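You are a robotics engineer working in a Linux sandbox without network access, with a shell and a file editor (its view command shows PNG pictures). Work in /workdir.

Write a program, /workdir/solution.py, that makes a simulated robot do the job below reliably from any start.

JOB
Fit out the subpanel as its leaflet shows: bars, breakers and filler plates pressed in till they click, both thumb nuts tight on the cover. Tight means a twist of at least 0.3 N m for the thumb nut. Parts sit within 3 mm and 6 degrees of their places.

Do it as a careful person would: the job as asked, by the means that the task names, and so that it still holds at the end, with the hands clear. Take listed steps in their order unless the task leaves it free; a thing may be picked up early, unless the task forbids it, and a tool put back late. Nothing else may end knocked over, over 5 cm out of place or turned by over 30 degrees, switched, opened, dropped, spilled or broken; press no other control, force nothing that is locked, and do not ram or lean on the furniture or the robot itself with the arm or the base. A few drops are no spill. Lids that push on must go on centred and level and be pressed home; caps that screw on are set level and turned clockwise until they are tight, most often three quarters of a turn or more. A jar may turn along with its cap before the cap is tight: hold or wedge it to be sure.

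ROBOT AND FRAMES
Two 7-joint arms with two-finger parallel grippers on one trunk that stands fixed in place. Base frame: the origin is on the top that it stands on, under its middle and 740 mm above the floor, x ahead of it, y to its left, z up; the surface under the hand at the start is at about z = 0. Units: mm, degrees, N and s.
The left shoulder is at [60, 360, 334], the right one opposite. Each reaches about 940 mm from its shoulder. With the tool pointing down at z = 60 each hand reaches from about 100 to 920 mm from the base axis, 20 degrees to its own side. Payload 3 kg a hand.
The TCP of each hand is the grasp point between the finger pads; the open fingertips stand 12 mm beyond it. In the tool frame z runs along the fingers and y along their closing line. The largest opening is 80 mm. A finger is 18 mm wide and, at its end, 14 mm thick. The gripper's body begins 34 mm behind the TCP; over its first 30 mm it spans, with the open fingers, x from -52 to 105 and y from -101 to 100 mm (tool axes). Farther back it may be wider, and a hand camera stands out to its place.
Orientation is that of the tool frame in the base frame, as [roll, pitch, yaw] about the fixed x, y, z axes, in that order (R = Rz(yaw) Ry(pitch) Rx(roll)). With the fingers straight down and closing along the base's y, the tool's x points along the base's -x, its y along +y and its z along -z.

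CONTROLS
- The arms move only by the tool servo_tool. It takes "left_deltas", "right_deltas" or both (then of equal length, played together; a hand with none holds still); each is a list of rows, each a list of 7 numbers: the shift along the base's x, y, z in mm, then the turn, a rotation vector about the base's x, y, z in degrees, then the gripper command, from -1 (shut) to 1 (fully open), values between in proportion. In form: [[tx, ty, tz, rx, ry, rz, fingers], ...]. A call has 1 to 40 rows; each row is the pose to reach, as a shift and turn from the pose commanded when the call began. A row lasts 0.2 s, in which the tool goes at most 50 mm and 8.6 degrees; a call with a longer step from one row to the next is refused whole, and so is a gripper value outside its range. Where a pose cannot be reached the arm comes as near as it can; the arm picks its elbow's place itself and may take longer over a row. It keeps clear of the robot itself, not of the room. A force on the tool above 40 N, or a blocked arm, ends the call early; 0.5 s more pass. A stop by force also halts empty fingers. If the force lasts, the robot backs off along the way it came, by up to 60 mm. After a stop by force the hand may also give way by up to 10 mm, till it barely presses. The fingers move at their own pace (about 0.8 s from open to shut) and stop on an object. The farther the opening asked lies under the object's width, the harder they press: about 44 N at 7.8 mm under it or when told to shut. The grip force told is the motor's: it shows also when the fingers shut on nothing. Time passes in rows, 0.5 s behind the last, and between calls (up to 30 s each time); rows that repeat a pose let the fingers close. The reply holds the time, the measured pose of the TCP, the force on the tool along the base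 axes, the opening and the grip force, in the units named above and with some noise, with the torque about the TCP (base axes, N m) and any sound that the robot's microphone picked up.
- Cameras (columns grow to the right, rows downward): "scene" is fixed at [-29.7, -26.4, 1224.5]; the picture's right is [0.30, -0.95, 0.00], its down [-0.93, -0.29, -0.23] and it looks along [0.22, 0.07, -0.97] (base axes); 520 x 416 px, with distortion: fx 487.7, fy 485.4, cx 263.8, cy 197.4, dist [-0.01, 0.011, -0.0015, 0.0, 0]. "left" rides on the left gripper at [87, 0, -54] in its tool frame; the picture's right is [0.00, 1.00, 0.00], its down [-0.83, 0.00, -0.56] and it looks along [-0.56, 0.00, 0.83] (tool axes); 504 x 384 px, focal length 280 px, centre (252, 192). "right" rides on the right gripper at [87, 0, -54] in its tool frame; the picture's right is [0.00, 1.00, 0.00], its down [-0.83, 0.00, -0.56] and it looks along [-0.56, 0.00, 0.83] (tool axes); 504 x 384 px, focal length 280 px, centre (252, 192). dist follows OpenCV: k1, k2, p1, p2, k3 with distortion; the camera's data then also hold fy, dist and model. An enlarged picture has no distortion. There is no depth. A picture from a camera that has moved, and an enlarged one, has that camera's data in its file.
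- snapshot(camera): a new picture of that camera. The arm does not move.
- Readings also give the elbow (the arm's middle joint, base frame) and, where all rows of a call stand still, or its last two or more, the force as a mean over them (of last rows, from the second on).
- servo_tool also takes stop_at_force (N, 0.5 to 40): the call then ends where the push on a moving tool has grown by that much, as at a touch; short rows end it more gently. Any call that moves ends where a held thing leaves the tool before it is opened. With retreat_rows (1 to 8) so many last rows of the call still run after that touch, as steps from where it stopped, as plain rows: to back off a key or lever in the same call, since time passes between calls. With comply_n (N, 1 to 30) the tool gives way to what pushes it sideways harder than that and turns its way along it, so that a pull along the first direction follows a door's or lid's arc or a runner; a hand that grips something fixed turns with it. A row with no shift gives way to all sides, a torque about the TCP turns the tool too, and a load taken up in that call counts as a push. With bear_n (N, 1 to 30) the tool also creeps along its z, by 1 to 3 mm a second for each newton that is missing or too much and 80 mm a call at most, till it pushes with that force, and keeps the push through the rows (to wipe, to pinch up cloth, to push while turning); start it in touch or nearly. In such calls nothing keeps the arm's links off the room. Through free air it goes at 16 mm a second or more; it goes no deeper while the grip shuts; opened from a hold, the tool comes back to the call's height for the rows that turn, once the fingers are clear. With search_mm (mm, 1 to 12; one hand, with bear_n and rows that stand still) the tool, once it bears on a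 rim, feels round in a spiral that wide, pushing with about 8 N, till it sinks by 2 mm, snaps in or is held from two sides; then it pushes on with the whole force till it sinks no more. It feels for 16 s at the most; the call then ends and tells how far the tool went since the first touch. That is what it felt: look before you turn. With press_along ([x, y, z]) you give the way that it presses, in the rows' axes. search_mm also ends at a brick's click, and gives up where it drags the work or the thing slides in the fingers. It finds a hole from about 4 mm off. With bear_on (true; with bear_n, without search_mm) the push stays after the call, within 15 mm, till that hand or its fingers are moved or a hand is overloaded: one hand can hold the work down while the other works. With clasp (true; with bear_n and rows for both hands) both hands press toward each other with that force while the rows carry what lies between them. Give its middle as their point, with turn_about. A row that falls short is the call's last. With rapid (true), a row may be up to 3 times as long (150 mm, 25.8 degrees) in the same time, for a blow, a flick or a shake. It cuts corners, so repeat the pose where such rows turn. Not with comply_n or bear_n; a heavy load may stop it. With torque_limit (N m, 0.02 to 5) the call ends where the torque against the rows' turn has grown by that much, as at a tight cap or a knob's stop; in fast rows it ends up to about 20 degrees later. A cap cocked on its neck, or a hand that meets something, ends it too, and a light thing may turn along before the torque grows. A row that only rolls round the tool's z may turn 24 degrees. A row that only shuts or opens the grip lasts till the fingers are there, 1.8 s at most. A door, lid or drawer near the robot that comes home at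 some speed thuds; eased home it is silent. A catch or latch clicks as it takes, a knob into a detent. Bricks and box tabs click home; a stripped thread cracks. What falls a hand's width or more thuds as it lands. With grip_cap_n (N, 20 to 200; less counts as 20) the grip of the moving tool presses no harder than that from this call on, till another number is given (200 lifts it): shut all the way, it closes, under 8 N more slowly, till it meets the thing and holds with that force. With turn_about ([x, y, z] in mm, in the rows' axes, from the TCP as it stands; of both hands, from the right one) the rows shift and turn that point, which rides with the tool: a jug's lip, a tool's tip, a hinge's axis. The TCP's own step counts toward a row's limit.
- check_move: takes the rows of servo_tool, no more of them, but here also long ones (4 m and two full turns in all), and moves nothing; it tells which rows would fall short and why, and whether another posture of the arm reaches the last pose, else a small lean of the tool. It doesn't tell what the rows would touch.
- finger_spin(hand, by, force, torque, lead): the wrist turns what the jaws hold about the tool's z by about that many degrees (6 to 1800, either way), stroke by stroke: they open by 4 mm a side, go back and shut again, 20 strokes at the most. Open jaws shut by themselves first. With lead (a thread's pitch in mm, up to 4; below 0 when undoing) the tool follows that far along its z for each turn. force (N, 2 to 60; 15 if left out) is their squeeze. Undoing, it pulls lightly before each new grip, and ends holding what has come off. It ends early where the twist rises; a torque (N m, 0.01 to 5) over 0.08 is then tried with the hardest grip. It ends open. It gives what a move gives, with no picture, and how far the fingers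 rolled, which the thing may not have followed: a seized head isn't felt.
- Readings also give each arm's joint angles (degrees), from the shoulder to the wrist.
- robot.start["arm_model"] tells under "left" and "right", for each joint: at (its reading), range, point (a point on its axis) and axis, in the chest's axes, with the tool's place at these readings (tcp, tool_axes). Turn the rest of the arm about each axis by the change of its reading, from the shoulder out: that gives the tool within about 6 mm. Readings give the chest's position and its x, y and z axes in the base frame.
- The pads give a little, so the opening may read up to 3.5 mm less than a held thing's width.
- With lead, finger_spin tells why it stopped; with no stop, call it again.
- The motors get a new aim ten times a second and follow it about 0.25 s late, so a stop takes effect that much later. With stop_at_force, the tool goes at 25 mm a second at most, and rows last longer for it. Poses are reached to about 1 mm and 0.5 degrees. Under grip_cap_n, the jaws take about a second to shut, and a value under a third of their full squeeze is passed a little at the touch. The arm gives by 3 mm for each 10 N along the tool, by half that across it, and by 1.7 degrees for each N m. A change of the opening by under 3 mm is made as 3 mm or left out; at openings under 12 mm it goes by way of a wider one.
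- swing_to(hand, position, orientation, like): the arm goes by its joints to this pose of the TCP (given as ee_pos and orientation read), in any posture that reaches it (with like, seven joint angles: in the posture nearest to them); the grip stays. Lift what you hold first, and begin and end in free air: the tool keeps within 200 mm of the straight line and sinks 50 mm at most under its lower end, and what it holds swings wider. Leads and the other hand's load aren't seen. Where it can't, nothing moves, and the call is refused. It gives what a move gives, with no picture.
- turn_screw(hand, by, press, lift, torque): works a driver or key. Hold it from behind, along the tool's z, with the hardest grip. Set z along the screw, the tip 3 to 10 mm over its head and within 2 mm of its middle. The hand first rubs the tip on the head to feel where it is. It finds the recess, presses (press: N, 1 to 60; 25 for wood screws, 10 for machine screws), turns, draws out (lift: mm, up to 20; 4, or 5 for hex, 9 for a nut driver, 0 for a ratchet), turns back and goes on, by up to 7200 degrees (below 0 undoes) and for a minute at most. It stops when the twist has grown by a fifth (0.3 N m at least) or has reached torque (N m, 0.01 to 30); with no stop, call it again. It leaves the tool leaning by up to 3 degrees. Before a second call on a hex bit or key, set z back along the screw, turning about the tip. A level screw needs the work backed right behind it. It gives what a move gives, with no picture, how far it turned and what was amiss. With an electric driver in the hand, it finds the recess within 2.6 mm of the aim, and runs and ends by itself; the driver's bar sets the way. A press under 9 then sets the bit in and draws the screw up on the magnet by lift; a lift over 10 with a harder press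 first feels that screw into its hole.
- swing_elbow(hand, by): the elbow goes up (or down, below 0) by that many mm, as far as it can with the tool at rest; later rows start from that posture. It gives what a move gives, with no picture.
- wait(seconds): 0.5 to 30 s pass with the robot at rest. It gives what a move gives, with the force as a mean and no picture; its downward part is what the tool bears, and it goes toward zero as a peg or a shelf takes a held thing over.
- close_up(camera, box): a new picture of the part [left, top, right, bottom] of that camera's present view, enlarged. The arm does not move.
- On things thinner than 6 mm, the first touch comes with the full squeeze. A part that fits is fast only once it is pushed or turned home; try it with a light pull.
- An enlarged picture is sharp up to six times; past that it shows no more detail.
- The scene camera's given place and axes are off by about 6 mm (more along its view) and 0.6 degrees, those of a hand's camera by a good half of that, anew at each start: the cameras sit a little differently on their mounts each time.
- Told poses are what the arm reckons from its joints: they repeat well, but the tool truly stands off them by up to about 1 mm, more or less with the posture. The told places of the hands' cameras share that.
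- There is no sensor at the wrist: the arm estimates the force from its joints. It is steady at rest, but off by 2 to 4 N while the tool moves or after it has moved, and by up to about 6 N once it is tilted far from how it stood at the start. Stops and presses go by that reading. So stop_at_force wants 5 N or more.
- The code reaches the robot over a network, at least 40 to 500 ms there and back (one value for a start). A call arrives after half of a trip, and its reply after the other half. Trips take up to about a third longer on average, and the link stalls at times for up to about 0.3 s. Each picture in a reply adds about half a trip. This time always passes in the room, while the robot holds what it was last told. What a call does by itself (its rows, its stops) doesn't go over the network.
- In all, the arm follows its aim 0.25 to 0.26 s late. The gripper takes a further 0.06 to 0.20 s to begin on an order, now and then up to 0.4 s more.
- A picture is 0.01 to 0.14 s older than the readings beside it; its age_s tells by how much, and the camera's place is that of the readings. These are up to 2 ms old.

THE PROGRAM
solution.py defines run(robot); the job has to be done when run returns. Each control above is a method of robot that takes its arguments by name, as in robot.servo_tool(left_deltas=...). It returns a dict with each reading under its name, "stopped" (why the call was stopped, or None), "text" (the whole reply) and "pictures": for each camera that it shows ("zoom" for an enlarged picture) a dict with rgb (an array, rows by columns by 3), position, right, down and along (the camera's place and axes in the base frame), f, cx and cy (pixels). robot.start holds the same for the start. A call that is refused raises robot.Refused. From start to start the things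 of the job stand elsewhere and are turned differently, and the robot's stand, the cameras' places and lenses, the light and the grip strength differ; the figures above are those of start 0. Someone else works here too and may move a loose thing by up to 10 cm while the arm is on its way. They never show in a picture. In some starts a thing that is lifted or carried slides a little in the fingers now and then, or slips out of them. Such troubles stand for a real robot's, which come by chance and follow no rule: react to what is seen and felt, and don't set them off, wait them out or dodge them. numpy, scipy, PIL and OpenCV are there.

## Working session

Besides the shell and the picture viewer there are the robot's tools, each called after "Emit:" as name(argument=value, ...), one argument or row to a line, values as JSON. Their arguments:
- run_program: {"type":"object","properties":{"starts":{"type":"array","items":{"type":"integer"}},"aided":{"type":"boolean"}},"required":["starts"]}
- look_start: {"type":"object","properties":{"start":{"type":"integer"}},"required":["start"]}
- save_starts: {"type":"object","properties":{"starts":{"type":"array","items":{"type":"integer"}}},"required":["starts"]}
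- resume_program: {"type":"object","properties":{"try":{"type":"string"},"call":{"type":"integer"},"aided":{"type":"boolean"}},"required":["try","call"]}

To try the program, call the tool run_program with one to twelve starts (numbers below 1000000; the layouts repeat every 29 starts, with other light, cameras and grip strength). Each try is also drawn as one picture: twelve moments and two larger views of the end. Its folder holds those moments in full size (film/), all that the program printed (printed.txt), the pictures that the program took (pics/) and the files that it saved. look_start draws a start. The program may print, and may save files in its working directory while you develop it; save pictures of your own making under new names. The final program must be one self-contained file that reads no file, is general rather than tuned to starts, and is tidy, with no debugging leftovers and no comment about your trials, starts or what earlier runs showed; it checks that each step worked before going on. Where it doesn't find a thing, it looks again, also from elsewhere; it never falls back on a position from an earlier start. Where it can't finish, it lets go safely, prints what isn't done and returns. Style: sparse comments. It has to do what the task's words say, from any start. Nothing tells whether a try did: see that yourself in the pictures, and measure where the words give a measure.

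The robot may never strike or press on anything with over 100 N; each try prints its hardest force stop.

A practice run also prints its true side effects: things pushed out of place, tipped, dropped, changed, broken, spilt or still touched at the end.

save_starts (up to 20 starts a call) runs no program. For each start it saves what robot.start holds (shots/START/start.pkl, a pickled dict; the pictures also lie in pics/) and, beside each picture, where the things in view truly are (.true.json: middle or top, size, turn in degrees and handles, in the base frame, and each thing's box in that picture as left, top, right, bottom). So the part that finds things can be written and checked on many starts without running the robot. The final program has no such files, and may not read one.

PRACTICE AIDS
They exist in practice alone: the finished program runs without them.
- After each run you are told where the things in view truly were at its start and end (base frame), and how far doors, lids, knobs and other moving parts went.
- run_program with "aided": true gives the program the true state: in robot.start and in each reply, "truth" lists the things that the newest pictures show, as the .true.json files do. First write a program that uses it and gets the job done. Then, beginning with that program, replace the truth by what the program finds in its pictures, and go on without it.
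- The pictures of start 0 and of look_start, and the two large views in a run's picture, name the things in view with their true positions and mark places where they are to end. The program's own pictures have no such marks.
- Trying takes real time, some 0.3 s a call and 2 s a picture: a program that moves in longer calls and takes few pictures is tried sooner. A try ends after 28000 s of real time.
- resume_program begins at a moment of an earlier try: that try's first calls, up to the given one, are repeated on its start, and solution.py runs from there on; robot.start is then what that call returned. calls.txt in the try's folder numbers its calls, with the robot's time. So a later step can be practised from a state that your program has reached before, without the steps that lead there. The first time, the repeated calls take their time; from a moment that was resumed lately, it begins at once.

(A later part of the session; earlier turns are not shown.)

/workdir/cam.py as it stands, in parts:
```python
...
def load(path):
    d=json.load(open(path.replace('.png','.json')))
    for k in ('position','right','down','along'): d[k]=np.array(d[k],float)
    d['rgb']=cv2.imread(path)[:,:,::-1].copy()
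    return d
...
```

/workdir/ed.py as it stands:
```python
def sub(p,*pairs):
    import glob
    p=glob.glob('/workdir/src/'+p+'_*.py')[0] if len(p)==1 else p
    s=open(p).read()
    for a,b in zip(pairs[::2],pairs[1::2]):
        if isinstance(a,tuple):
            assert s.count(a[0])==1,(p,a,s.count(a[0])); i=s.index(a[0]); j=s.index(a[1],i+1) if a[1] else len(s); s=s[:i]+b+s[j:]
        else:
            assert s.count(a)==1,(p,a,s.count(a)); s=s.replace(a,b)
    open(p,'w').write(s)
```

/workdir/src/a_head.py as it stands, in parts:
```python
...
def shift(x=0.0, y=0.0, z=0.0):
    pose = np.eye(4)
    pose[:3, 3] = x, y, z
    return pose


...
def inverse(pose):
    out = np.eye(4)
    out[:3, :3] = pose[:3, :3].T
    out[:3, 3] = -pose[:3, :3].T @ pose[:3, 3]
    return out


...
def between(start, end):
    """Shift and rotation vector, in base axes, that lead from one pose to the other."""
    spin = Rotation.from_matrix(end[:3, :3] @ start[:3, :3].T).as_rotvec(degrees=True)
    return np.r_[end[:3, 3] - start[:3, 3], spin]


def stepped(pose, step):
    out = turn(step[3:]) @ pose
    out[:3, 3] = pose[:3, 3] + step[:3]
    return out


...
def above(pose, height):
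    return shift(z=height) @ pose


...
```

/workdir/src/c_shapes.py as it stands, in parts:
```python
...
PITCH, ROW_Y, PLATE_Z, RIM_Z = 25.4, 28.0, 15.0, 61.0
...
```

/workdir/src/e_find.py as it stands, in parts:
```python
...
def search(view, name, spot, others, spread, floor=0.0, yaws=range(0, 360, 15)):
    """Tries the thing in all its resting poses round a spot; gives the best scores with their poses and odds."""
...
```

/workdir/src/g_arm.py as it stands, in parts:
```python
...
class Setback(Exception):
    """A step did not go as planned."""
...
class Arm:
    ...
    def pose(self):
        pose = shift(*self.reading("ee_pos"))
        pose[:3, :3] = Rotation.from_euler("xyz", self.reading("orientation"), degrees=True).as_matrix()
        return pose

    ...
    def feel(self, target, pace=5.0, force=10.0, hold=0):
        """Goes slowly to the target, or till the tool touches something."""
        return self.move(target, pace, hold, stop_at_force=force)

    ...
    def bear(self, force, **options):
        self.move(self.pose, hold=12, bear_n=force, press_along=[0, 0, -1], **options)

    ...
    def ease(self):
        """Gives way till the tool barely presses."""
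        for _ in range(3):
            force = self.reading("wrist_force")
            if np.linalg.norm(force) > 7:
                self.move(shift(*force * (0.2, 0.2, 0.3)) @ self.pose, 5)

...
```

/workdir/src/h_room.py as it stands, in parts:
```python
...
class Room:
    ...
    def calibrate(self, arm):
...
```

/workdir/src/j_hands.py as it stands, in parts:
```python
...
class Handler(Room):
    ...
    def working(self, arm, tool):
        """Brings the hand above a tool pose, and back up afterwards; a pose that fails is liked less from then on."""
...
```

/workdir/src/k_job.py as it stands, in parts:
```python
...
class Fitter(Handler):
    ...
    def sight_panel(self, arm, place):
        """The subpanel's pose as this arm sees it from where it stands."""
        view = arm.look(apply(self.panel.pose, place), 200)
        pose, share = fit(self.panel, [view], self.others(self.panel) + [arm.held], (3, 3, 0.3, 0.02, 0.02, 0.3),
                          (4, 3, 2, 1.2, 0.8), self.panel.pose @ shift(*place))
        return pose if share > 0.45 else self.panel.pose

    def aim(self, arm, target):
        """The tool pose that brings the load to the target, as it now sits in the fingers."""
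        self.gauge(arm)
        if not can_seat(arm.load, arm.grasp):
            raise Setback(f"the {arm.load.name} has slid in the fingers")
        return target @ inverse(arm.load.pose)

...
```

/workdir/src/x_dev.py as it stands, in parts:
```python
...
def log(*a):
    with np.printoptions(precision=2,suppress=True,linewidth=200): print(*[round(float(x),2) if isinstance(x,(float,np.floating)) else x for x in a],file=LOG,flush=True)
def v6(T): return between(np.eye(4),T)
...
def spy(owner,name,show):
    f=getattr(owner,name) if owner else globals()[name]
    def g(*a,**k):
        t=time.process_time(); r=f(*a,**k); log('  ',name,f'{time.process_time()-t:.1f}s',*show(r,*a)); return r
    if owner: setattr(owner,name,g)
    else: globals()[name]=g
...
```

```bash
cd /workdir && cat > tmp/s1.py <<'E'
import glob,re,sys,numpy as np
rows=[]
for r in sorted(glob.glob('runs/03[47]*')):
    cur=None
    for l in open(r+'/log.txt',errors='ignore'):
        if l.startswith('>> seat'):
            w=l.split('[')[0].split(); cur=dict(run=r[5:],name=' '.join(w[2:-2]),arm=w[-2],search='')
        elif cur is not None:
            if 'sight_panel' in l and not l.startswith('#'):
                cur['share']=float(l.split()[2]); cur['dev']=np.array(l.split('[')[1].split(']')[0].split(),float)
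            m=re.match(r'# \d+ . (\S+) [\d.]+ \[([^\]]*)\]',l)
            if m:
                p=np.array(m[2].split(),float)
                if m[1]=='move<feel<seat': cur['aim']=p
                if 'search_mm' in l and 'touch:' in l: cur['search']=l.split('touch:')[1].split(']')[0]+']'
                if re.search('press_home|lay_on|bear<screw',m[1]) and 'aim' in cur:
                    cur['end']=p
                    if cur not in rows[-1:] if not rows else rows[-1] is not cur: rows.append(cur)
            if l.startswith('>> put_in'): cur=None
np.set_printoptions(precision=1,suppress=True)
for c in rows:
    e=(c['end']-c['aim'])[:2]
    if c['name']=='cover' or np.abs(c['dev'][:2]).max()>1.6 or c['share']<0.6: print(c['run'],c['name'],c['arm'],c['share'],c['dev'][[0,1,5]],'moved',e,c['search'])
for kind in ('bar','breaker','cover','nut','plate'):
  for arm in ('left','right'):
    s=[c for c in rows if c['name'].endswith(kind) and c['arm']==arm]
    if s:
        d=np.array([c['dev'][:2] for c in s]); e=np.array([(c['end']-c['aim'])[:2] for c in s])
        print(kind,arm,len(s),'share',np.percentile([c['share'] for c in s],(0,50)).round(2).tolist(),'dev',d.mean(0),d.std(0),'moved',e.mean(0),e.std(0),'without',(e+d).mean(0),(e+d).std(0),'searches',sum(bool(c['search']) for c in s))
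E
python3 tmp/s1.py
```

```text
034_start116 cover left 0.55 [ 0.3 -0.2 -0. ] moved [0.5 0.1] 
034_start116 thumb nut right 0.69 [-0.   1.7  0.2] moved [-1.1 -1.6]  [-0.3, -2.0, -13.0]
034_start120 cover left 0.7 [ 0.  -0.6  0. ] moved [ 0.2 -2.4] 
034_start120 thumb nut right 0.72 [ 1.3 -2.1  0.2] moved [-1.6 -0.1]  [-1.8, -0.1, -12.8]
034_start122 white bar right 1.0 [1.7 1.4 0.1] moved [-1.8 -1.7]  [-0.2, -0.7, -4.8]
034_start122 white bar right 1.0 [1.9 1.3 0.1] moved [-1.3 -1.3]  [-1.1, -1.0, -6.5]
034_start122 green bar right 0.96 [1.6 0.6 0.2] moved [ 0.  -1.7]  [-0.2, -0.5, -5.4]
034_start122 main breaker right 0.6 [-2.7  1.2 -0.1] moved [ 3.7 -1. ]  [1.5, -0.2, -5.5]
034_start122 blue breaker right 0.84 [1.7 0.9 0.2] moved [-1.2 -0.6]  [-1.1, -0.5, -5.8]
034_start122 blue breaker right 0.84 [1.6 0.7 0.2] moved [-1.7 -0.4] 
034_start122 cover left 0.72 [ 0.3  0.6 -0.2] moved [-0.8 -3.3] 
034_start123 red breaker right 0.77 [-0.1  1.7 -0.1] moved [ 0.8 -0.3] 
034_start123 blue breaker right 0.79 [ 0.1  1.8 -0.2] moved [ 1.4 -0.8] 
034_start123 yellow breaker right 0.79 [ 0.3  1.7 -0.2] moved [ 0.6 -0.6] 
034_start123 red breaker right 0.73 [ 0.4  1.8 -0.3] moved [ 1.3 -0.4] 
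034_start123 blue breaker right 0.72 [ 0.7  1.6 -0.2] moved [1.1 0.5] 
034_start123 cover left 0.6 [0.7 0.3 0. ] moved [ 0.6 -1.1] 
034_start123 thumb nut right 0.58 [ 0.2  0.4 -0.2] moved [ 0.  -0.7]  [0.0, 0.0, 0.0]
034_start123 filler plate right 0.84 [ 0.6  2.  -0.3] moved [-0.3 -0.9]  [-0.4, -1.1, -8.6]
034_start123 filler plate right 0.71 [ 0.7  1.8 -0.3] moved [ 0.  -1.6]  [0.0, -0.9, 0.2]
034_start124 cover right 0.62 [-1.1 -0.8  0. ] moved [0.4 0.6] 
034_start124 filler plate right 0.74 [-1.2 -1.8  0.1] moved [0.3 1.5] 
034_start124 filler plate right 0.76 [-0.8 -1.7  0. ] moved [0.5 1.7] 
034_start125 blue breaker right 0.85 [-1.6  0.2  0.1] moved [0.1 0.7] 
034_start125 yellow breaker right 0.88 [-1.8  0.3  0.1] moved [0.2 0. ] 
034_start125 red breaker right 0.87 [-1.9 -0.   0.1] moved [0.6 0.6] 
034_start125 blue breaker right 0.86 [-2.2  0.4  0.2] moved [0.4 0.3] 
034_start125 cover left 0.78 [ 0.2 -0.2 -0. ] moved [-1.3 -1.5]  [-1.9, -0.6, -0.1]
034_start125 thumb nut right 0.66 [-1.9 -1.6  0.1] moved [1.2 2.3]  [0.9, 2.2, -12.9]
034_start125 thumb nut right 0.72 [-2.8  0.5  0.2] moved [-0.2 -1.3]  [0.0, -0.1, -0.1]
034_start125 filler plate right 0.69 [-2.8 -0.   0. ] moved [-0.2 -1.4] 
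034_start132 cover left 0.66 [-0.1 -0.  -0. ] moved [-0.1 -0.7] 
034_start132 thumb nut right 0.63 [-0.4 -1.7 -0.2] moved [-0.5  2.6]  [-0.7, 1.7, -12.8]
034_start134 cover left 0.72 [-0.1 -0.3 -0.1] moved [-0.4 -2.7] 
034_start134 thumb nut right 0.77 [ 0.1 -1.8  0.1] moved [-0.5  0.2]  [0.0, 0.0, 0.0]
034_start139 white bar right 0.73 [-3.3  0.1 -0.1] moved [ 3.6 -0.9]  [3.6, -0.6, -8.5]
034_start139 green bar right 0.76 [-3.1 -0.2 -0.1] moved [ 4.1 -1.8]  [3.9, -2.1, -8.6]
034_start139 cover left 0.54 [-2.6 -0.1 -0. ] moved [ 2.2 -1.3]  [1.2, 0.8, -10.4]
034_start142 white bar right 0.59 [ 0.5 -3.7 -0.6] moved [-2.7  4.1]  [-2.8, 3.4, -8.5]
034_start142 green bar right 0.58 [-3.2 -3.5 -0.6] moved [2.5 2.7]  [1.3, 1.9, -7.6]
034_start142 main breaker right 0.68 [-2.9 -0.9 -0.7] moved [3.  1.4]  [1.1, 0.2, -5.6]
034_start142 red breaker right 0.65 [-2.2 -0.7 -0.9] moved [2.  0.8] 
034_start142 blue breaker right 0.72 [-1.8 -0.8 -0.9] moved [2.8 1.3]  [1.0, -1.5, -0.4]
034_start142 cover left 0.58 [ 0.7 -0.1 -0.1] moved [-0.8 -0.7] 
034_start144 green bar right 0.63 [-4.5  0.1  0.1] moved [ 3.1 -1.9]  [2.9, -2.8, -8.5]
034_start144 cover left 0.52 [-3.1 -0.3  0. ] moved [ 2.6 -1.8]  [1.4, -0.6, -16.0]
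034_start144 thumb nut right 0.53 [ 0.1 -0.6  0.3] moved [0.2 1.5]  [0.0, 0.0, 0.0]
037_start117 green bar right 0.6 [-3.8 -0.6  0.1] moved [3.1 0. ]  [3.3, -0.2, -8.4]
037_start117 cover left 0.6 [ 0.5 -0.1 -0.1] moved [-1.6 -1.1]  [-2.2, 0.1, -0.1]
037_start117 thumb nut right 0.55 [-0.3 -1.2  0.1] moved [0.3 0.4]  [0.0, 0.2, -0.1]
037_start142 white bar right 0.73 [-3.7 -1.1 -0.1] moved [3.2 1.4]  [1.8, 1.1, -7.4]
037_start142 green bar right 0.69 [-4.8 -1.2 -0. ] moved [4.4 0.6]  [4.6, 0.3, -8.7]
037_start142 cover left 0.53 [ 0.2 -0.1 -0.1] moved [ 0.8 -2.1] 
037_start142 thumb nut right 0.54 [ 1.4 -2.5  0. ] moved [-1.9  2.2]  [-2.1, 2.2, -13.0]
037_start146 cover left 0.8 [ 0.1 -0.2 -0.1] moved [-0.1 -1.7] 
037_start147 blue breaker right 0.79 [-1.1  1.8 -0. ] moved [ 0.6 -0.5] 
037_start147 yellow breaker right 0.79 [-0.9  1.8 -0.1] moved [ 0.4 -0.2] 
037_start147 red breaker right 0.82 [-1.1  2.  -0.1] moved [ 0.1 -0.3] 
037_start147 blue breaker right 0.8 [-1.1  2.1  0. ] moved [ 1.  -0.4] 
037_start147 cover left 0.67 [ 0.4  0.2 -0. ] moved [-0.2 -1.5] 
037_start147 thumb nut right 0.71 [-1.1  2.4  0.2] moved [ 1.2 -0.8]  [0.0, 0.0, 0.0]
037_start147 filler plate right 0.74 [-0.9  2.   0.2] moved [ 0.8 -2.3]  [0.7, -2.1, -8.4]
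037_start150 white bar right 0.72 [-2.5  0.8 -0.1] moved [ 3. -1.]  [3.2, -1.6, -8.7]
037_start150 green bar right 0.95 [ 2.   0.8 -0. ] moved [-0.9 -1.3]  [-0.7, -1.0, -6.6]
037_start150 cover left 0.65 [ 0.3 -0.2 -0.1] moved [ 1.2 -0.9] 
037_start150 thumb nut right 0.62 [ 2.6 -1.1  0.1] moved [-0.9 -0.4]  [0.0, -0.1, -0.1]
037_start150 filler plate right 0.74 [1.6 0.3 0.1] moved [-0.3 -2.6]  [-0.2, -2.3, -7.7]
037_start150 filler plate right 0.72 [ 1.6  0.  -0.1] moved [ 0.6 -2.4]  [0.4, -2.2, -9.0]
037_start155 cover left 0.56 [-2.7 -0.1  0. ] moved [ 2.5 -1. ]  [1.6, -1.1, 0.6]
037_start156 green bar right 0.68 [-4.7 -0.6  0. ] moved [5.1 1.3]  [4.9, 0.6, -8.6]
037_start156 cover left 0.51 [ 0.  0. -0.] moved [-0.5 -1.9] 
037_start156 thumb nut right 0.63 [ 0.2 -1.6 -0. ] moved [0.3 0.3]  [0.0, 0.0, -0.2]
037_start157 cover left 0.69 [-0.2 -0.1 -0.1] moved [0.3 0. ] 
037_start158 main breaker right 0.8 [-1.7  0.5 -0. ] moved [2.1 0.9]  [0.4, 0.2, -1.0]
037_start158 blue breaker right 0.75 [-1.8  0.8  0. ] moved [1.3 0.6]  [0.1, -0.3, -1.0]
037_start158 cover right 0.64 [-0.4  1.   0.1] moved [-0.2 -1.4] 
037_start158 thumb nut right 0.74 [-2.2 -1.2  0. ] moved [2.3 1.1]  [2.1, 0.7, -12.9]
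037_start159 white bar right 0.89 [ 2. -1. -0.] moved [-1.3 -0.9]  [-1.1, -1.2, -6.6]
037_start159 cover left 0.67 [-0.4 -0.4 -0.1] moved [ 0.4 -1.1] 
037_start171 green bar right 0.93 [-1.6 -0.5 -0. ] moved [0.9 1.5] 
037_start171 main breaker right 0.77 [-2.7 -0.3 -0.1] moved [2.  1.2] 
037_start171 red breaker right 0.81 [-2.2 -0.5 -0.1] moved [0.8 1.6] 
037_start171 blue breaker right 0.77 [-2.7 -0.2 -0.2] moved [1.6 1. ]  [0.8, 0.9, -6.0]
037_start171 blue breaker right 0.82 [-2.4 -0.1 -0.2] moved [1.  1.1] 
037_start171 yellow breaker right 0.81 [-2.1 -0.2 -0.3] moved [1.8 1.4] 
037_start171 red breaker right 0.71 [-1.7 -0.1 -0.2] moved [0.1 0.3] 
037_start171 blue breaker right 0.79 [-2.5 -0.2 -0.2] moved [1.5 0.6] 
037_start171 cover left 0.65 [-0.  -0.1  0. ] moved [-0.9  0.2] 
037_start171 thumb nut right 0.77 [-1.8 -2.2 -0.2] moved [0.4 2.5]  [0.3, 2.3, -12.9]
037_start171 filler plate right 0.74 [-2.1 -0.  -0.2] moved [0.8 0.1] 
037_start171 filler plate right 0.72 [-2.3 -0.3 -0.1] moved [ 1.9 -1.4]  [0.3, -0.8, 0.0]
bar left 8 share [0.86, 0.94] dev [ 0.3 -0. ] [0.1 0.3] moved [-0.7 -0.5] [0.5 0.6] without [-0.4 -0.5] [0.6 0.7] searches 4
bar right 40 share [0.58, 0.87] dev [-0.6 -0.3] [2.  1.1] moved [0.3 0. ] [2.  1.3] without [-0.2 -0.2] [0.9 0.9] searches 29
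breaker left 15 share [0.71, 0.81] dev [0. 0.] [0.2 0.3] moved [-0.4 -0.4] [0.5 0.4] without [-0.4 -0.4] [0.6 0.6] searches 4
breaker right 139 share [0.6, 0.82] dev [-0.4  0. ] [1.  0.8] moved [0.2 0.5] [1.1 0.9] without [-0.2  0.5] [0.8 0.9] searches 27
cover left 20 share [0.51, 0.65] dev [-0.3 -0.1] [1.1 0.2] moved [ 0.2 -1.3] [1.2 0.9] without [-0.  -1.4] [0.7 0.9] searches 5
cover right 2 share [0.62, 0.63] dev [-0.8  0.1] [0.3 0.9] moved [ 0.1 -0.4] [0.3 1. ] without [-0.7 -0.3] [0.  0.1] searches 0
nut left 12 share [0.66, 0.83] dev [-0.4 -0.3] [0.4 0.3] moved [-0.3  0.3] [1.  0.6] without [-0.6  0. ] [0.7 0.7] searches 12
nut right 30 share [0.53, 0.72] dev [ 0.1 -0.5] [1.2 1.2] moved [-0.4  0.1] [1.1 1.3] without [-0.3 -0.4] [1. 1.] searches 30
plate left 10 share [0.69, 0.78] dev [-0.2 -0. ] [0.5 0.3] moved [-0.4 -0.6] [0.5 0.4] without [-0.6 -0.6] [0.5 0.5] searches 2
plate right 32 share [0.62, 0.74] dev [-0.  -0.1] [1.1 0.9] moved [-0.2 -1. ] [0.7 1.2] without [-0.2 -1.1] [1.  1.1] searches 21
```

```bash
cd /workdir && cat >> tmp/s1.py <<'E'
print()
for run in ('034','037'):
 for kind in ('bar','breaker','nut','plate','cover'):
    s=[c for c in rows if c['name'].endswith(kind) and c['run'].startswith(run)]
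    d=np.array([c['dev'][:2] for c in s]); e=np.array([(c['end']-c['aim'])[:2] for c in s])
    print(run,kind,len(s),[(k,np.std(e+(1-k)*d,0).round(2).tolist(),round(np.linalg.norm(e+(1-k)*d,axis=1).max(),1).item()) for k in (0,.25,.5,1)])
E
python3 tmp/s1.py | tail -10; cat src/h_room.py
```

```text
034 bar 23 [(0, [0.96, 0.92], 2.2), (0.25, [0.98, 0.93], 2.7), (0.5, [1.17, 1.04], 3.3), (1, [1.8, 1.45], 4.9)]
034 breaker 77 [(0, [0.93, 1.02], 3.2), (0.25, [0.91, 0.95], 3.0), (0.5, [0.97, 0.91], 2.8), (1, [1.24, 0.93], 3.8)]
034 nut 20 [(0, [1.1, 0.93], 3.1), (0.25, [0.98, 0.92], 2.5), (0.5, [0.91, 0.98], 2.4), (1, [0.98, 1.26], 2.6)]
034 plate 20 [(0, [0.87, 1.03], 3.9), (0.25, [0.7, 0.99], 3.7), (0.5, [0.58, 0.99], 3.6), (1, [0.59, 1.15], 3.5)]
034 cover 11 [(0, [0.66, 1.03], 3.1), (0.25, [0.62, 1.04], 3.0), (0.5, [0.71, 1.06], 3.1), (1, [1.16, 1.12], 3.4)]
037 bar 25 [(0, [0.66, 0.73], 2.0), (0.25, [0.75, 0.75], 1.7), (0.5, [1.07, 0.82], 2.9), (1, [1.91, 1.05], 5.3)]
037 breaker 77 [(0, [0.71, 0.79], 2.4), (0.25, [0.6, 0.73], 2.6), (0.5, [0.58, 0.72], 2.9), (1, [0.78, 0.86], 3.5)]
037 nut 22 [(0, [0.78, 0.88], 2.3), (0.25, [0.75, 0.77], 2.3), (0.5, [0.82, 0.75], 2.4), (1, [1.16, 0.94], 2.9)]
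037 plate 22 [(0, [0.95, 0.94], 3.2), (0.25, [0.77, 0.91], 3.0), (0.5, [0.65, 0.93], 2.8), (1, [0.71, 1.07], 2.8)]
037 cover 11 [(0, [0.75, 0.71], 2.4), (0.25, [0.75, 0.69], 2.4), (0.5, [0.81, 0.68], 2.3), (1, [1.05, 0.69], 2.7)]


# ---------------------------------------------------------------- taking stock

LOOKOUTS = [(520, 330), (220, 330), (220, 60), (520, 60), (540, -200), (220, -200), (220, -450), (540, -450)]
FAR_LOOKOUTS = [(380, -560), (380, -320), (100, -150), (380, -70), (680, -300), (400, 200), (100, 150), (600, 520), (280, 600)]
TILTING = (50, 50, 1, 1, 1, 50)


class Room:
    """What is known of the bench and the things on it, and the looking that keeps it so."""

    def __init__(self, robot, names):
        self.things, self.sounds, readings = [BENCH, *STANDS], collections.Counter(), dict(robot.start)
        self.arms = self.left, self.right = [Arm(robot, hand, readings, self.things, self.sounds) for hand in HANDS]
        self.left.other, self.right.other = self.right, self.left
        self.wanted, self.panel = collections.Counter(names), None
        self.doubts, self.searches = [], 0

    def others(self, *but):
        return [thing for thing in self.things if thing not in but]

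    def named(self, *names):
        return [thing for thing in self.things if thing.name in names]

    def missing(self):
        return self.wanted - collections.Counter(thing.name for thing in self.things + [arm.load for arm in self.arms if arm.load])

    def forget(self, part):
        self.things.remove(part)
        self.doubts.append(part)

    def face(self, point, distance, **ways):
        """Looks at the point with the nearer arm, or else with the other; None if neither can."""
        for arm in self.arms if point[1] > 60 else self.arms[::-1]:
            with contextlib.suppress(Setback):
                arm.face(np.array(point, float), distance, **ways)
                return arm

    def best_fit(self, name, poses, views, slack=RESTING):
        """The best fit of a large thing to the views, with how well they bear it out as its trust."""
        found = []
        for pose in poses:
            thing = Thing(name, pose)
            thing.pose, share = fit(thing, views, self.things, slack, (20, 14, 10, 6, 4, 3))
            thing.trust = share * max(agreement(view, thing, self.things)[0] for view in views)
            found.append(thing)
        return max(found, key=TRUST)

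    def find_large(self, name, views, spot, spread, slack=RESTING, **options):
        rough = [Thing(name, search(view, name, spot, self.things, spread, **options)[0][1]) for view in views]
        poses = [search(view, name, thing.middle, self.things, 60, **options)[0][1] for view, thing in zip(views, rough)]
        return self.best_fit(name, poses, views, slack)

    def find_panel(self):
        views = []
        for x, near, far in ((340, -40, 300), (480, 60, 200), (220, 100, 140), (400, -300, 500)):
            for arm, y in ((self.left, far), (self.right, near)):
                arm.face((x, y, 0), 520, yaws=(0, -30, 30), leans=(10,))
                views.append(arm.look())
                arm.eye.learn_bench([view for view in views if view.eye is arm.eye], self.things, 0.8)
            self.panel = self.find_large("panel", views[-2:], (x, (near + far) / 2), 330, yaws=range(0, 360, 12))
            if self.panel.trust > 0.15:
                self.things.append(self.panel)
                return
        raise Setback("the subpanel was not found")

    def find_leaflet(self, views):
        x, y, _ = self.panel.middle
        poses = [shift(x + back, y + side) @ turn(Z, -90) @ turn(X, 62) for back in range(190, 330, 40) for side in range(-80, 201, 40)]
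        self.things[:] = self.others(*self.named("leaflet"))
        self.things.append(self.best_fit("leaflet", poses, views))

    def calibrate(self, arm):
        stations = []
        for yaw, lean, distance, along in ((90, 6, 440, 80), (90, 34, 190, -30), (0, 34, 430, -80), (0, 6, 200, 0),
                                           (-90, 6, 440, -80), (-90, 34, 190, 30), (-180, 15, 400, 80), (-180, 20, 200, 0)):
            yaw = yaw if arm is self.left else -yaw
            with contextlib.suppress(Setback):
                arm.face(apply(self.panel.pose, (along, 0, 40)), distance, yaws=(yaw, yaw - 20, yaw + 20), leans=(lean,))
                wide = arm.look()
                wide.fingers.shape = pads(arm.width)
                stations.append([wide] + [arm.look(apply(self.panel.pose, (x, 0, 30)), 200) for x in (-70, 70)])
        if len(stations) < 4:
            raise Setback(f"the {arm.hand} camera cannot see the subpanel from enough sides")
        arm.eye.learn_bench([view for views in stations for view in views[1:]], self.things)
        rough, fits = self.panel.pose, []
        for y in (0, -10, 10, -20, 20):
            fits += [calibrate(self.panel.at(rough @ shift(x, y)), stations) for x in (0, -PITCH, PITCH)]
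            share, self.panel.pose, arm.eye.error = max(fits, key=operator.itemgetter(0))
            if share > 0.75:
                break
        if share < 0.5:
            raise Setback(f"the {arm.hand} camera does not recognise the subpanel")

    def find_cover(self):
        for spot in (*[part.middle for part in self.doubts], (350, 500), (350, 350), (300, 680), (400, 150), (400, -100), (400, -350)):
            arm = self.face((*spot[:2], 0), 500)
            if not arm:
                continue
            view = arm.look()
            floors = (14, 45, 75) if np.linalg.norm(spot[:2] - self.panel.middle[:2]) < 200 else (14,)
            cover = max((self.find_large("cover", [view], spot, 330, TILTING, floor=floor) for floor in floors), key=TRUST)
            if cover.trust > 0.15:
                sides = ((-90, -60, -120, -30, -150), (90, 60, 120, 30, 150))
                views = [view] + [arm.look(cover.middle, 400) for yaws in sides if (arm := self.face(cover.middle, 380, yaws=yaws, leans=(25,)))]
                cover.pose, share = fit(cover, views, self.things, FREE, (20, 14, 10, 6, 4, 2, 1))
                if share > 0.35:
                    self.things.append(cover)
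                    if not self.named("rest"):
                        self.things.append(self.find_large("rest", views, cover.middle, 150))
                    return

    def take_stock(self, spot, height=450.0):
        """Checks the known parts round a spot, and enlarges each patch there that may be another one."""
        arm = self.face((*spot[:2], 0), height)
        if not arm:
            return
        wide, names = arm.look(), [name for name in KEY_PAINTS if self.wanted[name]]

        def steep(point):
            return np.linalg.norm((point - wide.pose[:3, 3])[:2]) < 0.75 * wide.pose[2, 3]

        for part in self.named(*names):
            match, _, sight = agreement(wide, part, self.others(part))
            if steep(part.middle) and sight > 0.8 and match < 0.6:
                self.things.remove(part)
                self.things += filter(None, [locate(arm.look(part.middle), [part.name], part.middle, self.things, hint=part)])
        for paint in dict.fromkeys(KEY_PAINTS[name] for name in names):
            for patch in spots(wide, paint, self.things)[:8]:
                if steep(patch) and all(thing.distance(patch) > 4 for thing in self.things):
                    alike = [name for name in names if KEY_PAINTS[name] == paint]
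                    alike += [name for name in self.missing() if name.endswith("breaker") and paint == BLACK]
                    self.things += filter(None, [locate(arm.look(patch), alike, patch, self.things)])
        for name in names:
            for spare in sorted(self.named(name), key=TRUST, reverse=True)[self.wanted[name]:]:
                self.things.remove(spare)

    def get_bearings(self):
        self.find_panel()
        views = [arm.look() for side in (-30, 90)
                 if (arm := self.face(self.panel.middle + (330, side, 60), 470, yaws=(0, -30, 30), leans=(25, 12)))]
        self.find_leaflet(views)
        for arm in self.arms[::-1]:
            self.calibrate(arm)
        self.find_leaflet(views)
        self.find_cover()
        for spot in LOOKOUTS:
            self.take_stock(spot)
        self.search_on(FAR_LOOKOUTS)

    def search_on(self, lookouts, height=380.0):
        for spot in lookouts:
            if self.missing().keys() - {"cover"}:
                self.take_stock(spot, height)

    def find_tumbled(self, part):
        """Looks for a missing part on top of other things or against them, first widely and then closely."""
        if not self.missing()[part.name]:
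            return
        for distance, size in ((340, 400), (250, 190)):
            spot = np.r_[part.middle[:2], min(part.middle[2], 60)]
            views = [arm.look(spot, size) for yaw in (0, 120, 240)
                     if (arm := self.face(spot, distance, yaws=(yaw, yaw - 30, yaw + 30), leans=(22,)))]
            if not views:
                return
            part = tumbled(views, part.name, self.things)
        if part.trust > 0.25:
            self.things.append(part)

    def account(self, name):
        """Looks again wherever something went amiss, and all over if no part of this name is known."""
        if self.missing()["cover"] and (self.doubts or name == "cover"):
            self.find_cover()
        doubts, self.doubts = self.doubts, []
        for part in doubts:
            self.take_stock(part.middle, 340)
            if part.name in KEY_PAINTS and self.missing()[part.name]:
                self.search_on(part.middle + 110 * np.array([X, Y, -X, -Y]))
                self.find_tumbled(part)
        if not self.named(name) and self.searches < 6:
            self.searches += 1
            self.search_on(np.array(LOOKOUTS + FAR_LOOKOUTS) + CHANCE.uniform(-60, 60, 2))
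            self.find_tumbled(Thing(name, self.panel.pose @ shift(CHANCE.uniform(-100, 100))))
        if not self.named(name):
            raise Setback(f"no {name} was found")
```

```bash
cd /workdir; cat >> tmp/s1.py <<'E'
print()
P={}
for r in sorted(glob.glob('runs/037*')):
    ls=[l for l in open(r+'/log.txt',errors='ignore') if l.strip().startswith('calibrate')]
    P[r[5:]]=[np.array(l.split('[')[2].split(']')[0].split(),float) for l in ls]
    s=[c for c in rows if c['run']==r[5:] and c['arm']=='right' and c['name'].endswith(('bar','breaker','nut'))]
    with np.printoptions(precision=2): print(r,(P[r[5:]][0])[[0,1,2,5]],(P[r[5:]][1])[[0,1,2,5]],'R-L',(P[r[5:]][0]-P[r[5:]][1])[:2],'resid',np.mean([(c['end']-c['aim'])[:2]+c['dev'][:2] for c in s],0),'dev',np.mean([c['dev'][:2] for c in s],0))
for kind in ('bar','breaker','nut','plate'):
    s=[c for c in rows if c['name'].endswith(kind) and c['run'].startswith('037') and c['arm']=='right']
    d=np.array([(P[c['run']][0]-P[c['run']][1])[:2] for c in s]); e=np.array([(c['end']-c['aim'])[:2]+c['dev'][:2] for c in s])
    print(kind,len(s),[(k,np.std(e-k*d,0).round(2).tolist(),round(np.linalg.norm(e-k*d,axis=1).max(),1).item()) for k in (0,.5,1)])
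E
python3 tmp/s1.py | tail -17
```

```text
runs/037_start117 [326.14 199.85  -0.   -90.03] [325.37 200.75  -0.   -90.1 ] R-L [ 0.77 -0.9 ] resid [-0.12 -0.01] dev [-0.48 -0.66]
runs/037_start142 [325.18 199.05   0.01 -90.03] [325.25 200.36   0.01 -90.  ] R-L [-0.07 -1.31] resid [-0.74  0.02] dev [-1.33 -1.25]
runs/037_start146 [325.82 200.82  -0.01 -90.22] [324.85 200.56  -0.01 -90.09] R-L [0.97 0.26] resid [ 0.13 -0.11] dev [0.51 0.01]
runs/037_start147 [324.09 101.22  -0.01 -89.9 ] [324.81  99.77  -0.01 -89.95] R-L [-0.72  1.45] resid [-0.2   1.28] dev [-0.97  1.63]
runs/037_start148 [324.2  200.52   0.01 -90.08] [325.44 199.34   0.01 -90.03] R-L [-1.24  1.18] resid [-0.49 -0.17] dev [-1.39  1.23]
runs/037_start150 [325.98 200.57  -0.   -89.93] [324.45 200.4    0.   -89.91] R-L [1.53 0.17] resid [ 0.88 -0.19] dev [0.85 0.41]
runs/037_start155 [326.08  -0.59   0.01 -90.03] [325.94   0.4    0.01 -90.  ] R-L [ 0.14 -0.99] resid [-1.    0.03] dev [ 0.01 -0.86]
runs/037_start156 [324.88 199.39   0.01 -90.04] [325.1  199.54   0.01 -89.95] R-L [-0.22 -0.15] resid [0.19 0.84] dev [-1.01 -0.25]
runs/037_start157 [325.41 199.76  -0.01 -90.07] [325.27 200.64  -0.01 -90.05] R-L [ 0.14 -0.88] resid [-0.38  0.15] dev [-0.23 -0.69]
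runs/037_start158 [323.83  -0.15  -0.01 -90.06] [325.07  -0.54  -0.   -90.08] R-L [-1.24  0.39] resid [0.04 0.64] dev [-1.53  0.48]
runs/037_start159 [325.86  99.82  -0.   -89.94] [324.48 101.11  -0.   -89.98] R-L [ 1.38 -1.29] resid [ 0.7  -0.82] dev [ 0.97 -1.3 ]
runs/037_start171 [324.2  199.12   0.01 -90.01] [325.78 199.21   0.02 -89.85] R-L [-1.58 -0.09] resid [-1.05  0.78] dev [-2.12 -0.44]
bar 21 [(0, [0.68, 0.76], 2.0), (0.5, [0.61, 0.78], 1.7), (1, [0.85, 0.98], 1.8)]
breaker 66 [(0, [0.71, 0.8], 2.4), (0.5, [0.57, 0.71], 2.7), (1, [0.8, 0.8], 3.0)]
nut 14 [(0, [0.89, 0.88], 2.3), (0.5, [0.86, 0.64], 2.2), (1, [1.07, 0.68], 2.3)]
plate 18 [(0, [0.99, 0.98], 3.2), (0.5, [0.79, 1.0], 2.9), (1, [0.88, 1.19], 2.8)]
```

```bash
cd /workdir && python3 - <<'E'
from ed import sub
sub('k', ('    def sight_panel(', '    def aim('), '',
 ('    def press_home(', '        arm.feel(shift(*1.5'), '''    def lower(self, arm, tool, force):
        """Lowers the load into its seat, feeling round for it if it lands on an edge; tells whether it is nearly home."""
        arm.feel(above(tool, -3), 1, 7)
        for search in ({}, {"search_mm": 3}):
            if arm.pose[2, 3] > tool[2, 3] + 4:
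                arm.bear(force, **search)
        return arm.pose[2, 3] <= tool[2, 3] + 4

    def press_home(self, arm, tool):
        snaps = self.sounds["snap"]
        if self.lower(arm, tool, 16) and self.sounds["snap"] == snaps:
            arm.bear(30)
        arm.ease()
        if self.sounds["snap"] == snaps or arm.pose[2, 3] > tool[2, 3] + 8:
            raise Setback(f"the {arm.load.name} did not click")

    def lay_on(self, arm, tool):
        seated = self.lower(arm, tool, 12)
        arm.ease()
        if not seated:
            raise Setback("the cover did not go over the studs")
''',
'''        arm, part, kind = put.arm, put.arm.load, put.arm.load.kind
        with self.working(arm, put.pose @ inverse(arm.load.pose)):
            self.aim(arm, put.pose)
            panel = self.sight_panel(arm, place)
            target = panel @ inverse(self.panel.pose) @ put.pose
            aside = shift(*3 * panel[:3, 0] * (kind in ("breaker", "plate")))
''','''        arm, part, kind, target = put.arm, put.arm.load, put.arm.load.kind, put.pose
        with self.working(arm, target @ inverse(arm.load.pose)):
            self.aim(arm, target)
            aside = shift(*3 * self.panel.pose[:3, 0] * (kind in ("breaker", "plate")))
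''',
'("filler plate", (x, ROW_Y, RIM_Z - 3.5))','("filler plate", (x + 1, ROW_Y, RIM_Z - 3.5))')
sub('h','''    def calibrate(self, arm):
''','''    def calibrate(self, arm):
        """Learns how the camera sits on the hand; gives the subpanel's pose as this arm sees it."""
''','''            share, self.panel.pose, arm.eye.error = max(''','''            share, pose, arm.eye.error = max(''',
'''camera does not recognise the subpanel")
''','''camera does not recognise the subpanel")
        return pose
''','''        for arm in self.arms[::-1]:
            self.calibrate(arm)
''','''        self.panel.pose = self.calibrate(self.right)
        self.panel.pose = stepped(self.panel.pose, between(self.panel.pose, self.calibrate(self.left)) / 2)
''')
sub('x',"spy(Fitter,'sight_panel',lambda r,s,arm,*a:(SHARES[-1],between(s.panel.pose,r)))\n","","(v6(arm.eye.error),v6(s.panel.pose))","(v6(arm.eye.error),v6(r))")
E
cat src/a_head.py src/b_kin.py src/f_clear.py; sed -n '/^def approaches/,/^def picks/p;/^def meetings/,/^def best_drag/p' src/i_grasp.py
```

```text
"""Fits out the subpanel with two arms: bars, breakers, cover, thumb nuts and filler plates."""
import collections
import contextlib
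import functools
import itertools
import operator
import re
from dataclasses import dataclass, field

import cv2
import numpy as np
from scipy.sparse.csgraph import dijkstra
from scipy.spatial.transform import Rotation

X, Y, Z = np.eye(3)
HANDS = ("left", "right")
CHANCE = np.random.default_rng(0)


# ---------------------------------------------------------------- poses (4 x 4, mm and degrees)

def shift(x=0.0, y=0.0, z=0.0):
    pose = np.eye(4)
    pose[:3, 3] = x, y, z
    return pose


def turn(axis, degrees=1.0):
    pose = np.eye(4)
    pose[:3, :3] = cv2.Rodrigues(np.radians(degrees) * np.asarray(axis, float))[0]
    return pose


def inverse(pose):
    out = np.eye(4)
    out[:3, :3] = pose[:3, :3].T
    out[:3, 3] = -pose[:3, :3].T @ pose[:3, 3]
    return out


def apply(pose, points):
    return np.asarray(points, float) @ pose[:3, :3].T + pose[:3, 3]


def between(start, end):
    """Shift and rotation vector, in base axes, that lead from one pose to the other."""
    spin = Rotation.from_matrix(end[:3, :3] @ start[:3, :3].T).as_rotvec(degrees=True)
    return np.r_[end[:3, 3] - start[:3, 3], spin]


def stepped(pose, step):
    out = turn(step[3:]) @ pose
    out[:3, 3] = pose[:3, 3] + step[:3]
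    return out


def apart(a, b):
    step = between(a, b)
    return np.linalg.norm(step[:3]), np.linalg.norm(step[3:])


def unit(v):
    v = np.asarray(v, float)
    return v / (np.linalg.norm(v, axis=-1, keepdims=True) + 1e-12)


def above(pose, height):
    return shift(z=height) @ pose


DOWN = turn(Y, 180)


# ---------------------------------------------------------------- kinematics

class Chain:
    """Forward and inverse kinematics of one arm, for many postures at once."""

    RADII = np.array([68, 68, 66, 66, 66, 62, 62, 62, 62, 62, 50, 58, 58])
    LEEWAY = np.array([7, 7, 7, 3, 7, 7, 7])

    def __init__(self, start, hand):
        model = start["arm_model"][hand]
        chest = shift(*start["chest position"])
        chest[:3, :3] = np.transpose(start["chest axes"])
        self.zero = np.array(model["at"])
        self.low, self.high = np.transpose(model["range"])
        self.points = apply(chest, model["point"])
        self.axes = unit(np.array(model["axis"]) @ chest[:3, :3].T)
        self.side = np.sign(self.axes[0, 2])  # the arms are mirror images
        self.skews = np.cross(np.eye(3)[None], self.axes[:, None])
        tool = shift(*model["tcp"])
        tool[:3, :3] = np.transpose(model["tool_axes"])
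        self.tool = chest @ tool

    def forward(self, joints):
        """Tool poses, joint points and joint axes."""
        angles = np.radians(np.atleast_2d(joints) - self.zero)
        frame = np.tile(np.eye(4), (len(angles), 1, 1))
        points, axes = [], []
        for angle, point, axis, skew in zip(angles.T, self.points, self.axes, self.skews):
            points.append(frame[:, :3, :3] @ point + frame[:, :3, 3])
            axes.append(frame[:, :3, :3] @ axis)
            link = np.tile(np.eye(4), (len(angles), 1, 1))
            link[:, :3, :3] += np.sin(angle)[:, None, None] * skew + (1 - np.cos(angle))[:, None, None] * (skew @ skew)
            link[:, :3, 3] = point - link[:, :3, :3] @ point
            frame = frame @ link
        return frame @ self.tool, np.stack(points, 1), np.stack(axes, 1)

    def strain(self, joints):
        """How awkward the postures are, and the slope of that by joint."""
        over = np.maximum(0, joints - self.high + 25) + np.minimum(0, joints - self.low - 25)
        weights = np.array([0.3, 0, 1, 0, 0.3, 0, 0.03]) / 90 ** 2
        return ((over / 15) ** 2 + weights * joints ** 2).sum(-1), 2 * over / 15 ** 2 + 2 * weights * joints

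    def solve(self, targets, seeds, rounds=60, ease=1.0):
        """Postures for the targets, found from the seeds, and their strain (infinite where out of reach)."""
        targets = np.asarray(targets)
        joints = np.array(np.broadcast_to(seeds, (len(targets), 7)), float)
        for left in range(rounds, 0, -1):
            tools, points, axes = self.forward(joints)
            spin = Rotation.from_matrix(targets[:, :3, :3] @ tools[:, :3, :3].transpose(0, 2, 1)).as_rotvec()
            error = np.concatenate([(targets[:, :3, 3] - tools[:, :3, 3]) / 400, spin], 1)
            jacobian_t = np.concatenate([np.cross(axes, tools[:, None, :3, 3] - points) / 400, axes], 2)
            jacobian = jacobian_t.transpose(0, 2, 1)
            relax = np.radians(np.clip(-250 * ease * self.strain(joints)[1], -5, 5)) * (left > 6)
            rest = error - (jacobian @ relax[..., None])[..., 0]
            solved = np.linalg.solve(jacobian @ jacobian_t + 1e-3 * np.eye(6), rest[..., None])
            step = np.degrees((jacobian_t @ solved)[..., 0] + relax)
            step /= np.maximum(1, np.abs(step).max(1, keepdims=True) / 20)
            joints = np.clip(joints + step, self.low + self.LEEWAY, self.high - self.LEEWAY)
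        reached = np.linalg.norm(error, axis=1) < 0.004
        return joints, np.where(reached, self.strain(joints)[0], np.inf)

    def seeds(self, targets):
        """Postures to start the search from: three rolls of the wrist, with the elbow up or out to either side."""
        reach = targets[:, :2, 3] - 150 * targets[:, :2, 2] - self.points[0, :2]
        seeds = np.array([[-side, -10, side, 130, 0, 60, (self.low[6] + self.high[6]) / 2 + roll]
                          for side in (0, -70, 70) for roll in (-110, 0, 110)])[:, None].repeat(len(targets), 1)
        seeds[3:, :, 1] = np.where(np.linalg.norm(reach, axis=1) < 350, -45, 30)
        seeds[..., 0] += np.degrees(np.arctan2(reach[:, 1], reach[:, 0])) * self.side
        return np.clip(seeds, self.low + 10, self.high - 10)

    def body(self, joints):
        """Tool poses, and the middles of the balls that stand for the links."""
        tools, points, axes = self.forward(joints)
        shoulder, upper, elbow, wrist = points.transpose(1, 0, 2)[1:5]
        forearm, bulge = axes[:, 4] * ((wrist - elbow) * axes[:, 4]).sum(1, keepdims=True), self.side * axes[:, 5]
        return tools, np.stack([shoulder - 60 * axes[:, 1], shoulder + 60 * axes[:, 1],
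                                *[shoulder + share * (upper - shoulder) for share in (0.35, 0.6, 0.85)],
                                elbow - 50 * axes[:, 3], elbow + 50 * axes[:, 3],
                                *[wrist - share * forearm for share in (0.85, 0.6, 0.38)],
                                wrist - 0.2 * forearm + 55 * bulge, wrist + 70 * bulge, wrist], 1)


# ---------------------------------------------------------------- clearance

@functools.lru_cache(maxsize=None)
def gripper(opening):
    """The hand and its wrist in the tool frame."""
    return Shape(*finger_blocks(opening),
                 (ANY, span(18), span(100), (-42, -34)), (ANY, span(20.5), span(102), (-64, -42)),
                 (ANY, span(25), span(104), (-110, -64)), (ANY, (-53, -20), span(18), (-84, -45)),
                 (ANY, (74, 107), span(14), (-84, -48)), (ANY, (20, 80), span(6), (-105, -68)),
                 (ANY, span(33), span(90), (-156, -112)), (ANY, span(8), span(104), (-130, -110)),
                 (ANY, span(46), span(46), (-290, -108), 2))


def extent(axes, halves, curved):
    parts = np.abs(axes) * halves[:, None]
    return (parts * ~curved[:, None]).sum(2) + np.linalg.norm(parts * curved[:, None], axis=2)


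def gaps(poses, shape, things, enough=40.0):
    """How far the shape at each pose keeps from the things at least, by separating axes."""
    least = np.full(len(poses), float(enough))
    middles, halves, curved = shape.solids
    places = poses[:, :3, :3] @ shape.middle + poses[:, :3, 3]
    for thing in things:
        near = np.flatnonzero(np.linalg.norm(places - thing.middle, axis=1) < shape.radius + thing.shape.radius + least)
        local = inverse(thing.pose) @ poses[near]
        frames = local[:, :3, :3].transpose(0, 2, 1)
        their_middles, their_halves, their_curved = thing.shape.solids
        offsets = (middles @ frames + local[:, None, :3, 3])[:, :, None] - their_middles
        rough = (np.abs(offsets) - (halves @ np.abs(frames))[:, :, None] - their_halves).max(3)
        index, own, their = np.nonzero(rough < least[near, None, None])
        offset, frame = offsets[index, own, their][:, None], frames[index]
        closest = offset - np.clip(offset @ frame.transpose(0, 2, 1), -halves[own, None], halves[own, None]) @ frame
        crossed = np.cross(np.eye(3)[:, None], frame[:, None]).reshape(-1, 9, 3)
        axes = np.concatenate([np.broadcast_to(np.eye(3), frame.shape), frame, crossed, closest * their_curved[their, None]], 1)
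        axes = np.where(np.abs(axes).max(2, keepdims=True) > 1e-4, unit(axes), Z)
        gap = (np.abs((axes * offset).sum(2)) - extent(axes, their_halves[their], their_curved[their])
               - extent(axes @ frame.transpose(0, 2, 1), halves[own], curved[own]))
        np.minimum.at(least, near[index], gap.max(1))
    return least
def approaches(arm, tools):
    """Postures above the tool poses from which the arm can come straight down, and their cost."""
    joints, cost = arm.postures(above(standoff(tools), HOVER), 3)
    lower, strain = arm.chain.solve(tools, joints, 12, 0)
    return joints, np.where(arm.room(lower, working=True) > 8, np.sqrt(np.maximum(cost, strain)), np.inf)


def blind(tools, around):
    """Whether the camera, from above each tool pose, fails to show where the fingers are to go."""
    cameras = above(standoff(tools), HOVER) @ Eye.MOUNT
    sight = tools[:, :3, 3] - cameras[:, :3, 3]
    line = cameras[:, None, :3, 3] + np.linspace(0.4, 0.85, 10)[:, None] * sight[:, None]
    return (np.min([thing.distance(line) for thing in around], (0, 2)) < 8) | ((unit(sight) * cameras[:, :3, 2]).sum(1) < 0.93)


def holds(arms, choices, around, spare, margin):
    """The pairs of part pose and grasp that each arm can get to, with the jaws `spare` mm wider than the part."""
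    if not choices:
        return []
    tools = np.array([pose @ grasp.pose for pose, grasp in choices])
    lean = leans(tools)
    openings, gap = np.array([grasp.opening(spare) for _, grasp in choices]), np.full(len(tools), -np.inf)
    for opening in np.unique(openings[lean < MOST_LEAN]):
        some = np.flatnonzero((openings == opening) & (lean < MOST_LEAN))
        some = some[gaps(tools[some], gripper(opening), [BENCH]) > min(margin, 0.8)]
        path = np.concatenate([tools[some], *[above(standoff(tools[some]), rise) for rise in (0, 25, 55)]])
        gap[some] = gaps(path, gripper(opening), [thing for thing in around if thing is not BENCH], 12).reshape(4, -1).min(0)
    clear, found = np.flatnonzero(gap > margin), []
    for arm in arms if len(clear) else ():
        far = np.linalg.norm(tools[clear, :2, 3] - arm.chain.points[0, :2], axis=1)
        cost = 0.7 * approaches(arm, tools[clear])[1] + (lean[clear] / 45) ** 2 + ((12 - gap[clear]) / 7) ** 2 + (far / 800) ** 4
        cost += 1.5 * blind(tools[clear], around)
        for tool in arm.failed:
            cost += 3 * np.exp(-np.sum(((tools[clear] - tool) / (0.6, 0.6, 0.6, 25)) ** 2, (1, 2)))
        found += [Hold(value + choices[k][1].cost, arm, choices[k][1], choices[k][0]) for k, value in zip(clear, cost) if value < np.inf]
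    return sorted(found, key=COST)


def picks(arms, part, choices, around, margin):
def meetings(giver, taking, spot):
    """Poses and postures, the handiest first, in which the giver offers its load to the other hand, held back from it."""
    offer = giver.load.pose @ taking.pose @ shift(z=-70)
    mean = Z + offer[:3, 2]
    level = np.eye(4)
    level[:3, :3] = Rotation.align_vectors([-Z, X], [unit(mean) if np.linalg.norm(mean) > 0.2 else -X, unit(Z - offer[:3, 2])])[0].as_matrix()
    tools = np.array([shift(spot[0], spot[1], height) @ turn(Z, yaw) @ turn(Y, pitch) @ level
                      for height in (150, 230) for yaw in range(0, 360, 30) for pitch in (0, -20, 20)])
    (own, cost), (their, their_cost) = giver.postures(tools, 20), giver.other.postures(tools @ offer, 20)
    closer, strain = giver.other.chain.solve(tools @ offer @ shift(z=70), their, 12, 0)
    cost = cost + np.maximum(their_cost, strain) + giver.chain.solve(tools @ shift(z=-70), own, 12, 0)[1] + tools[:, 2, 3] / 150
    cost[gaps(tools @ offer @ shift(z=70), gripper(60), giver.things) < 15] = np.inf
    for k in np.argsort(cost)[:np.isfinite(cost).sum()]:
        if giver.other.room(np.array([their[k], closer[k]]), own[k], working=True).min() > 25:
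            yield (tools[k], own[k]), (tools[k] @ offer, their[k])
```

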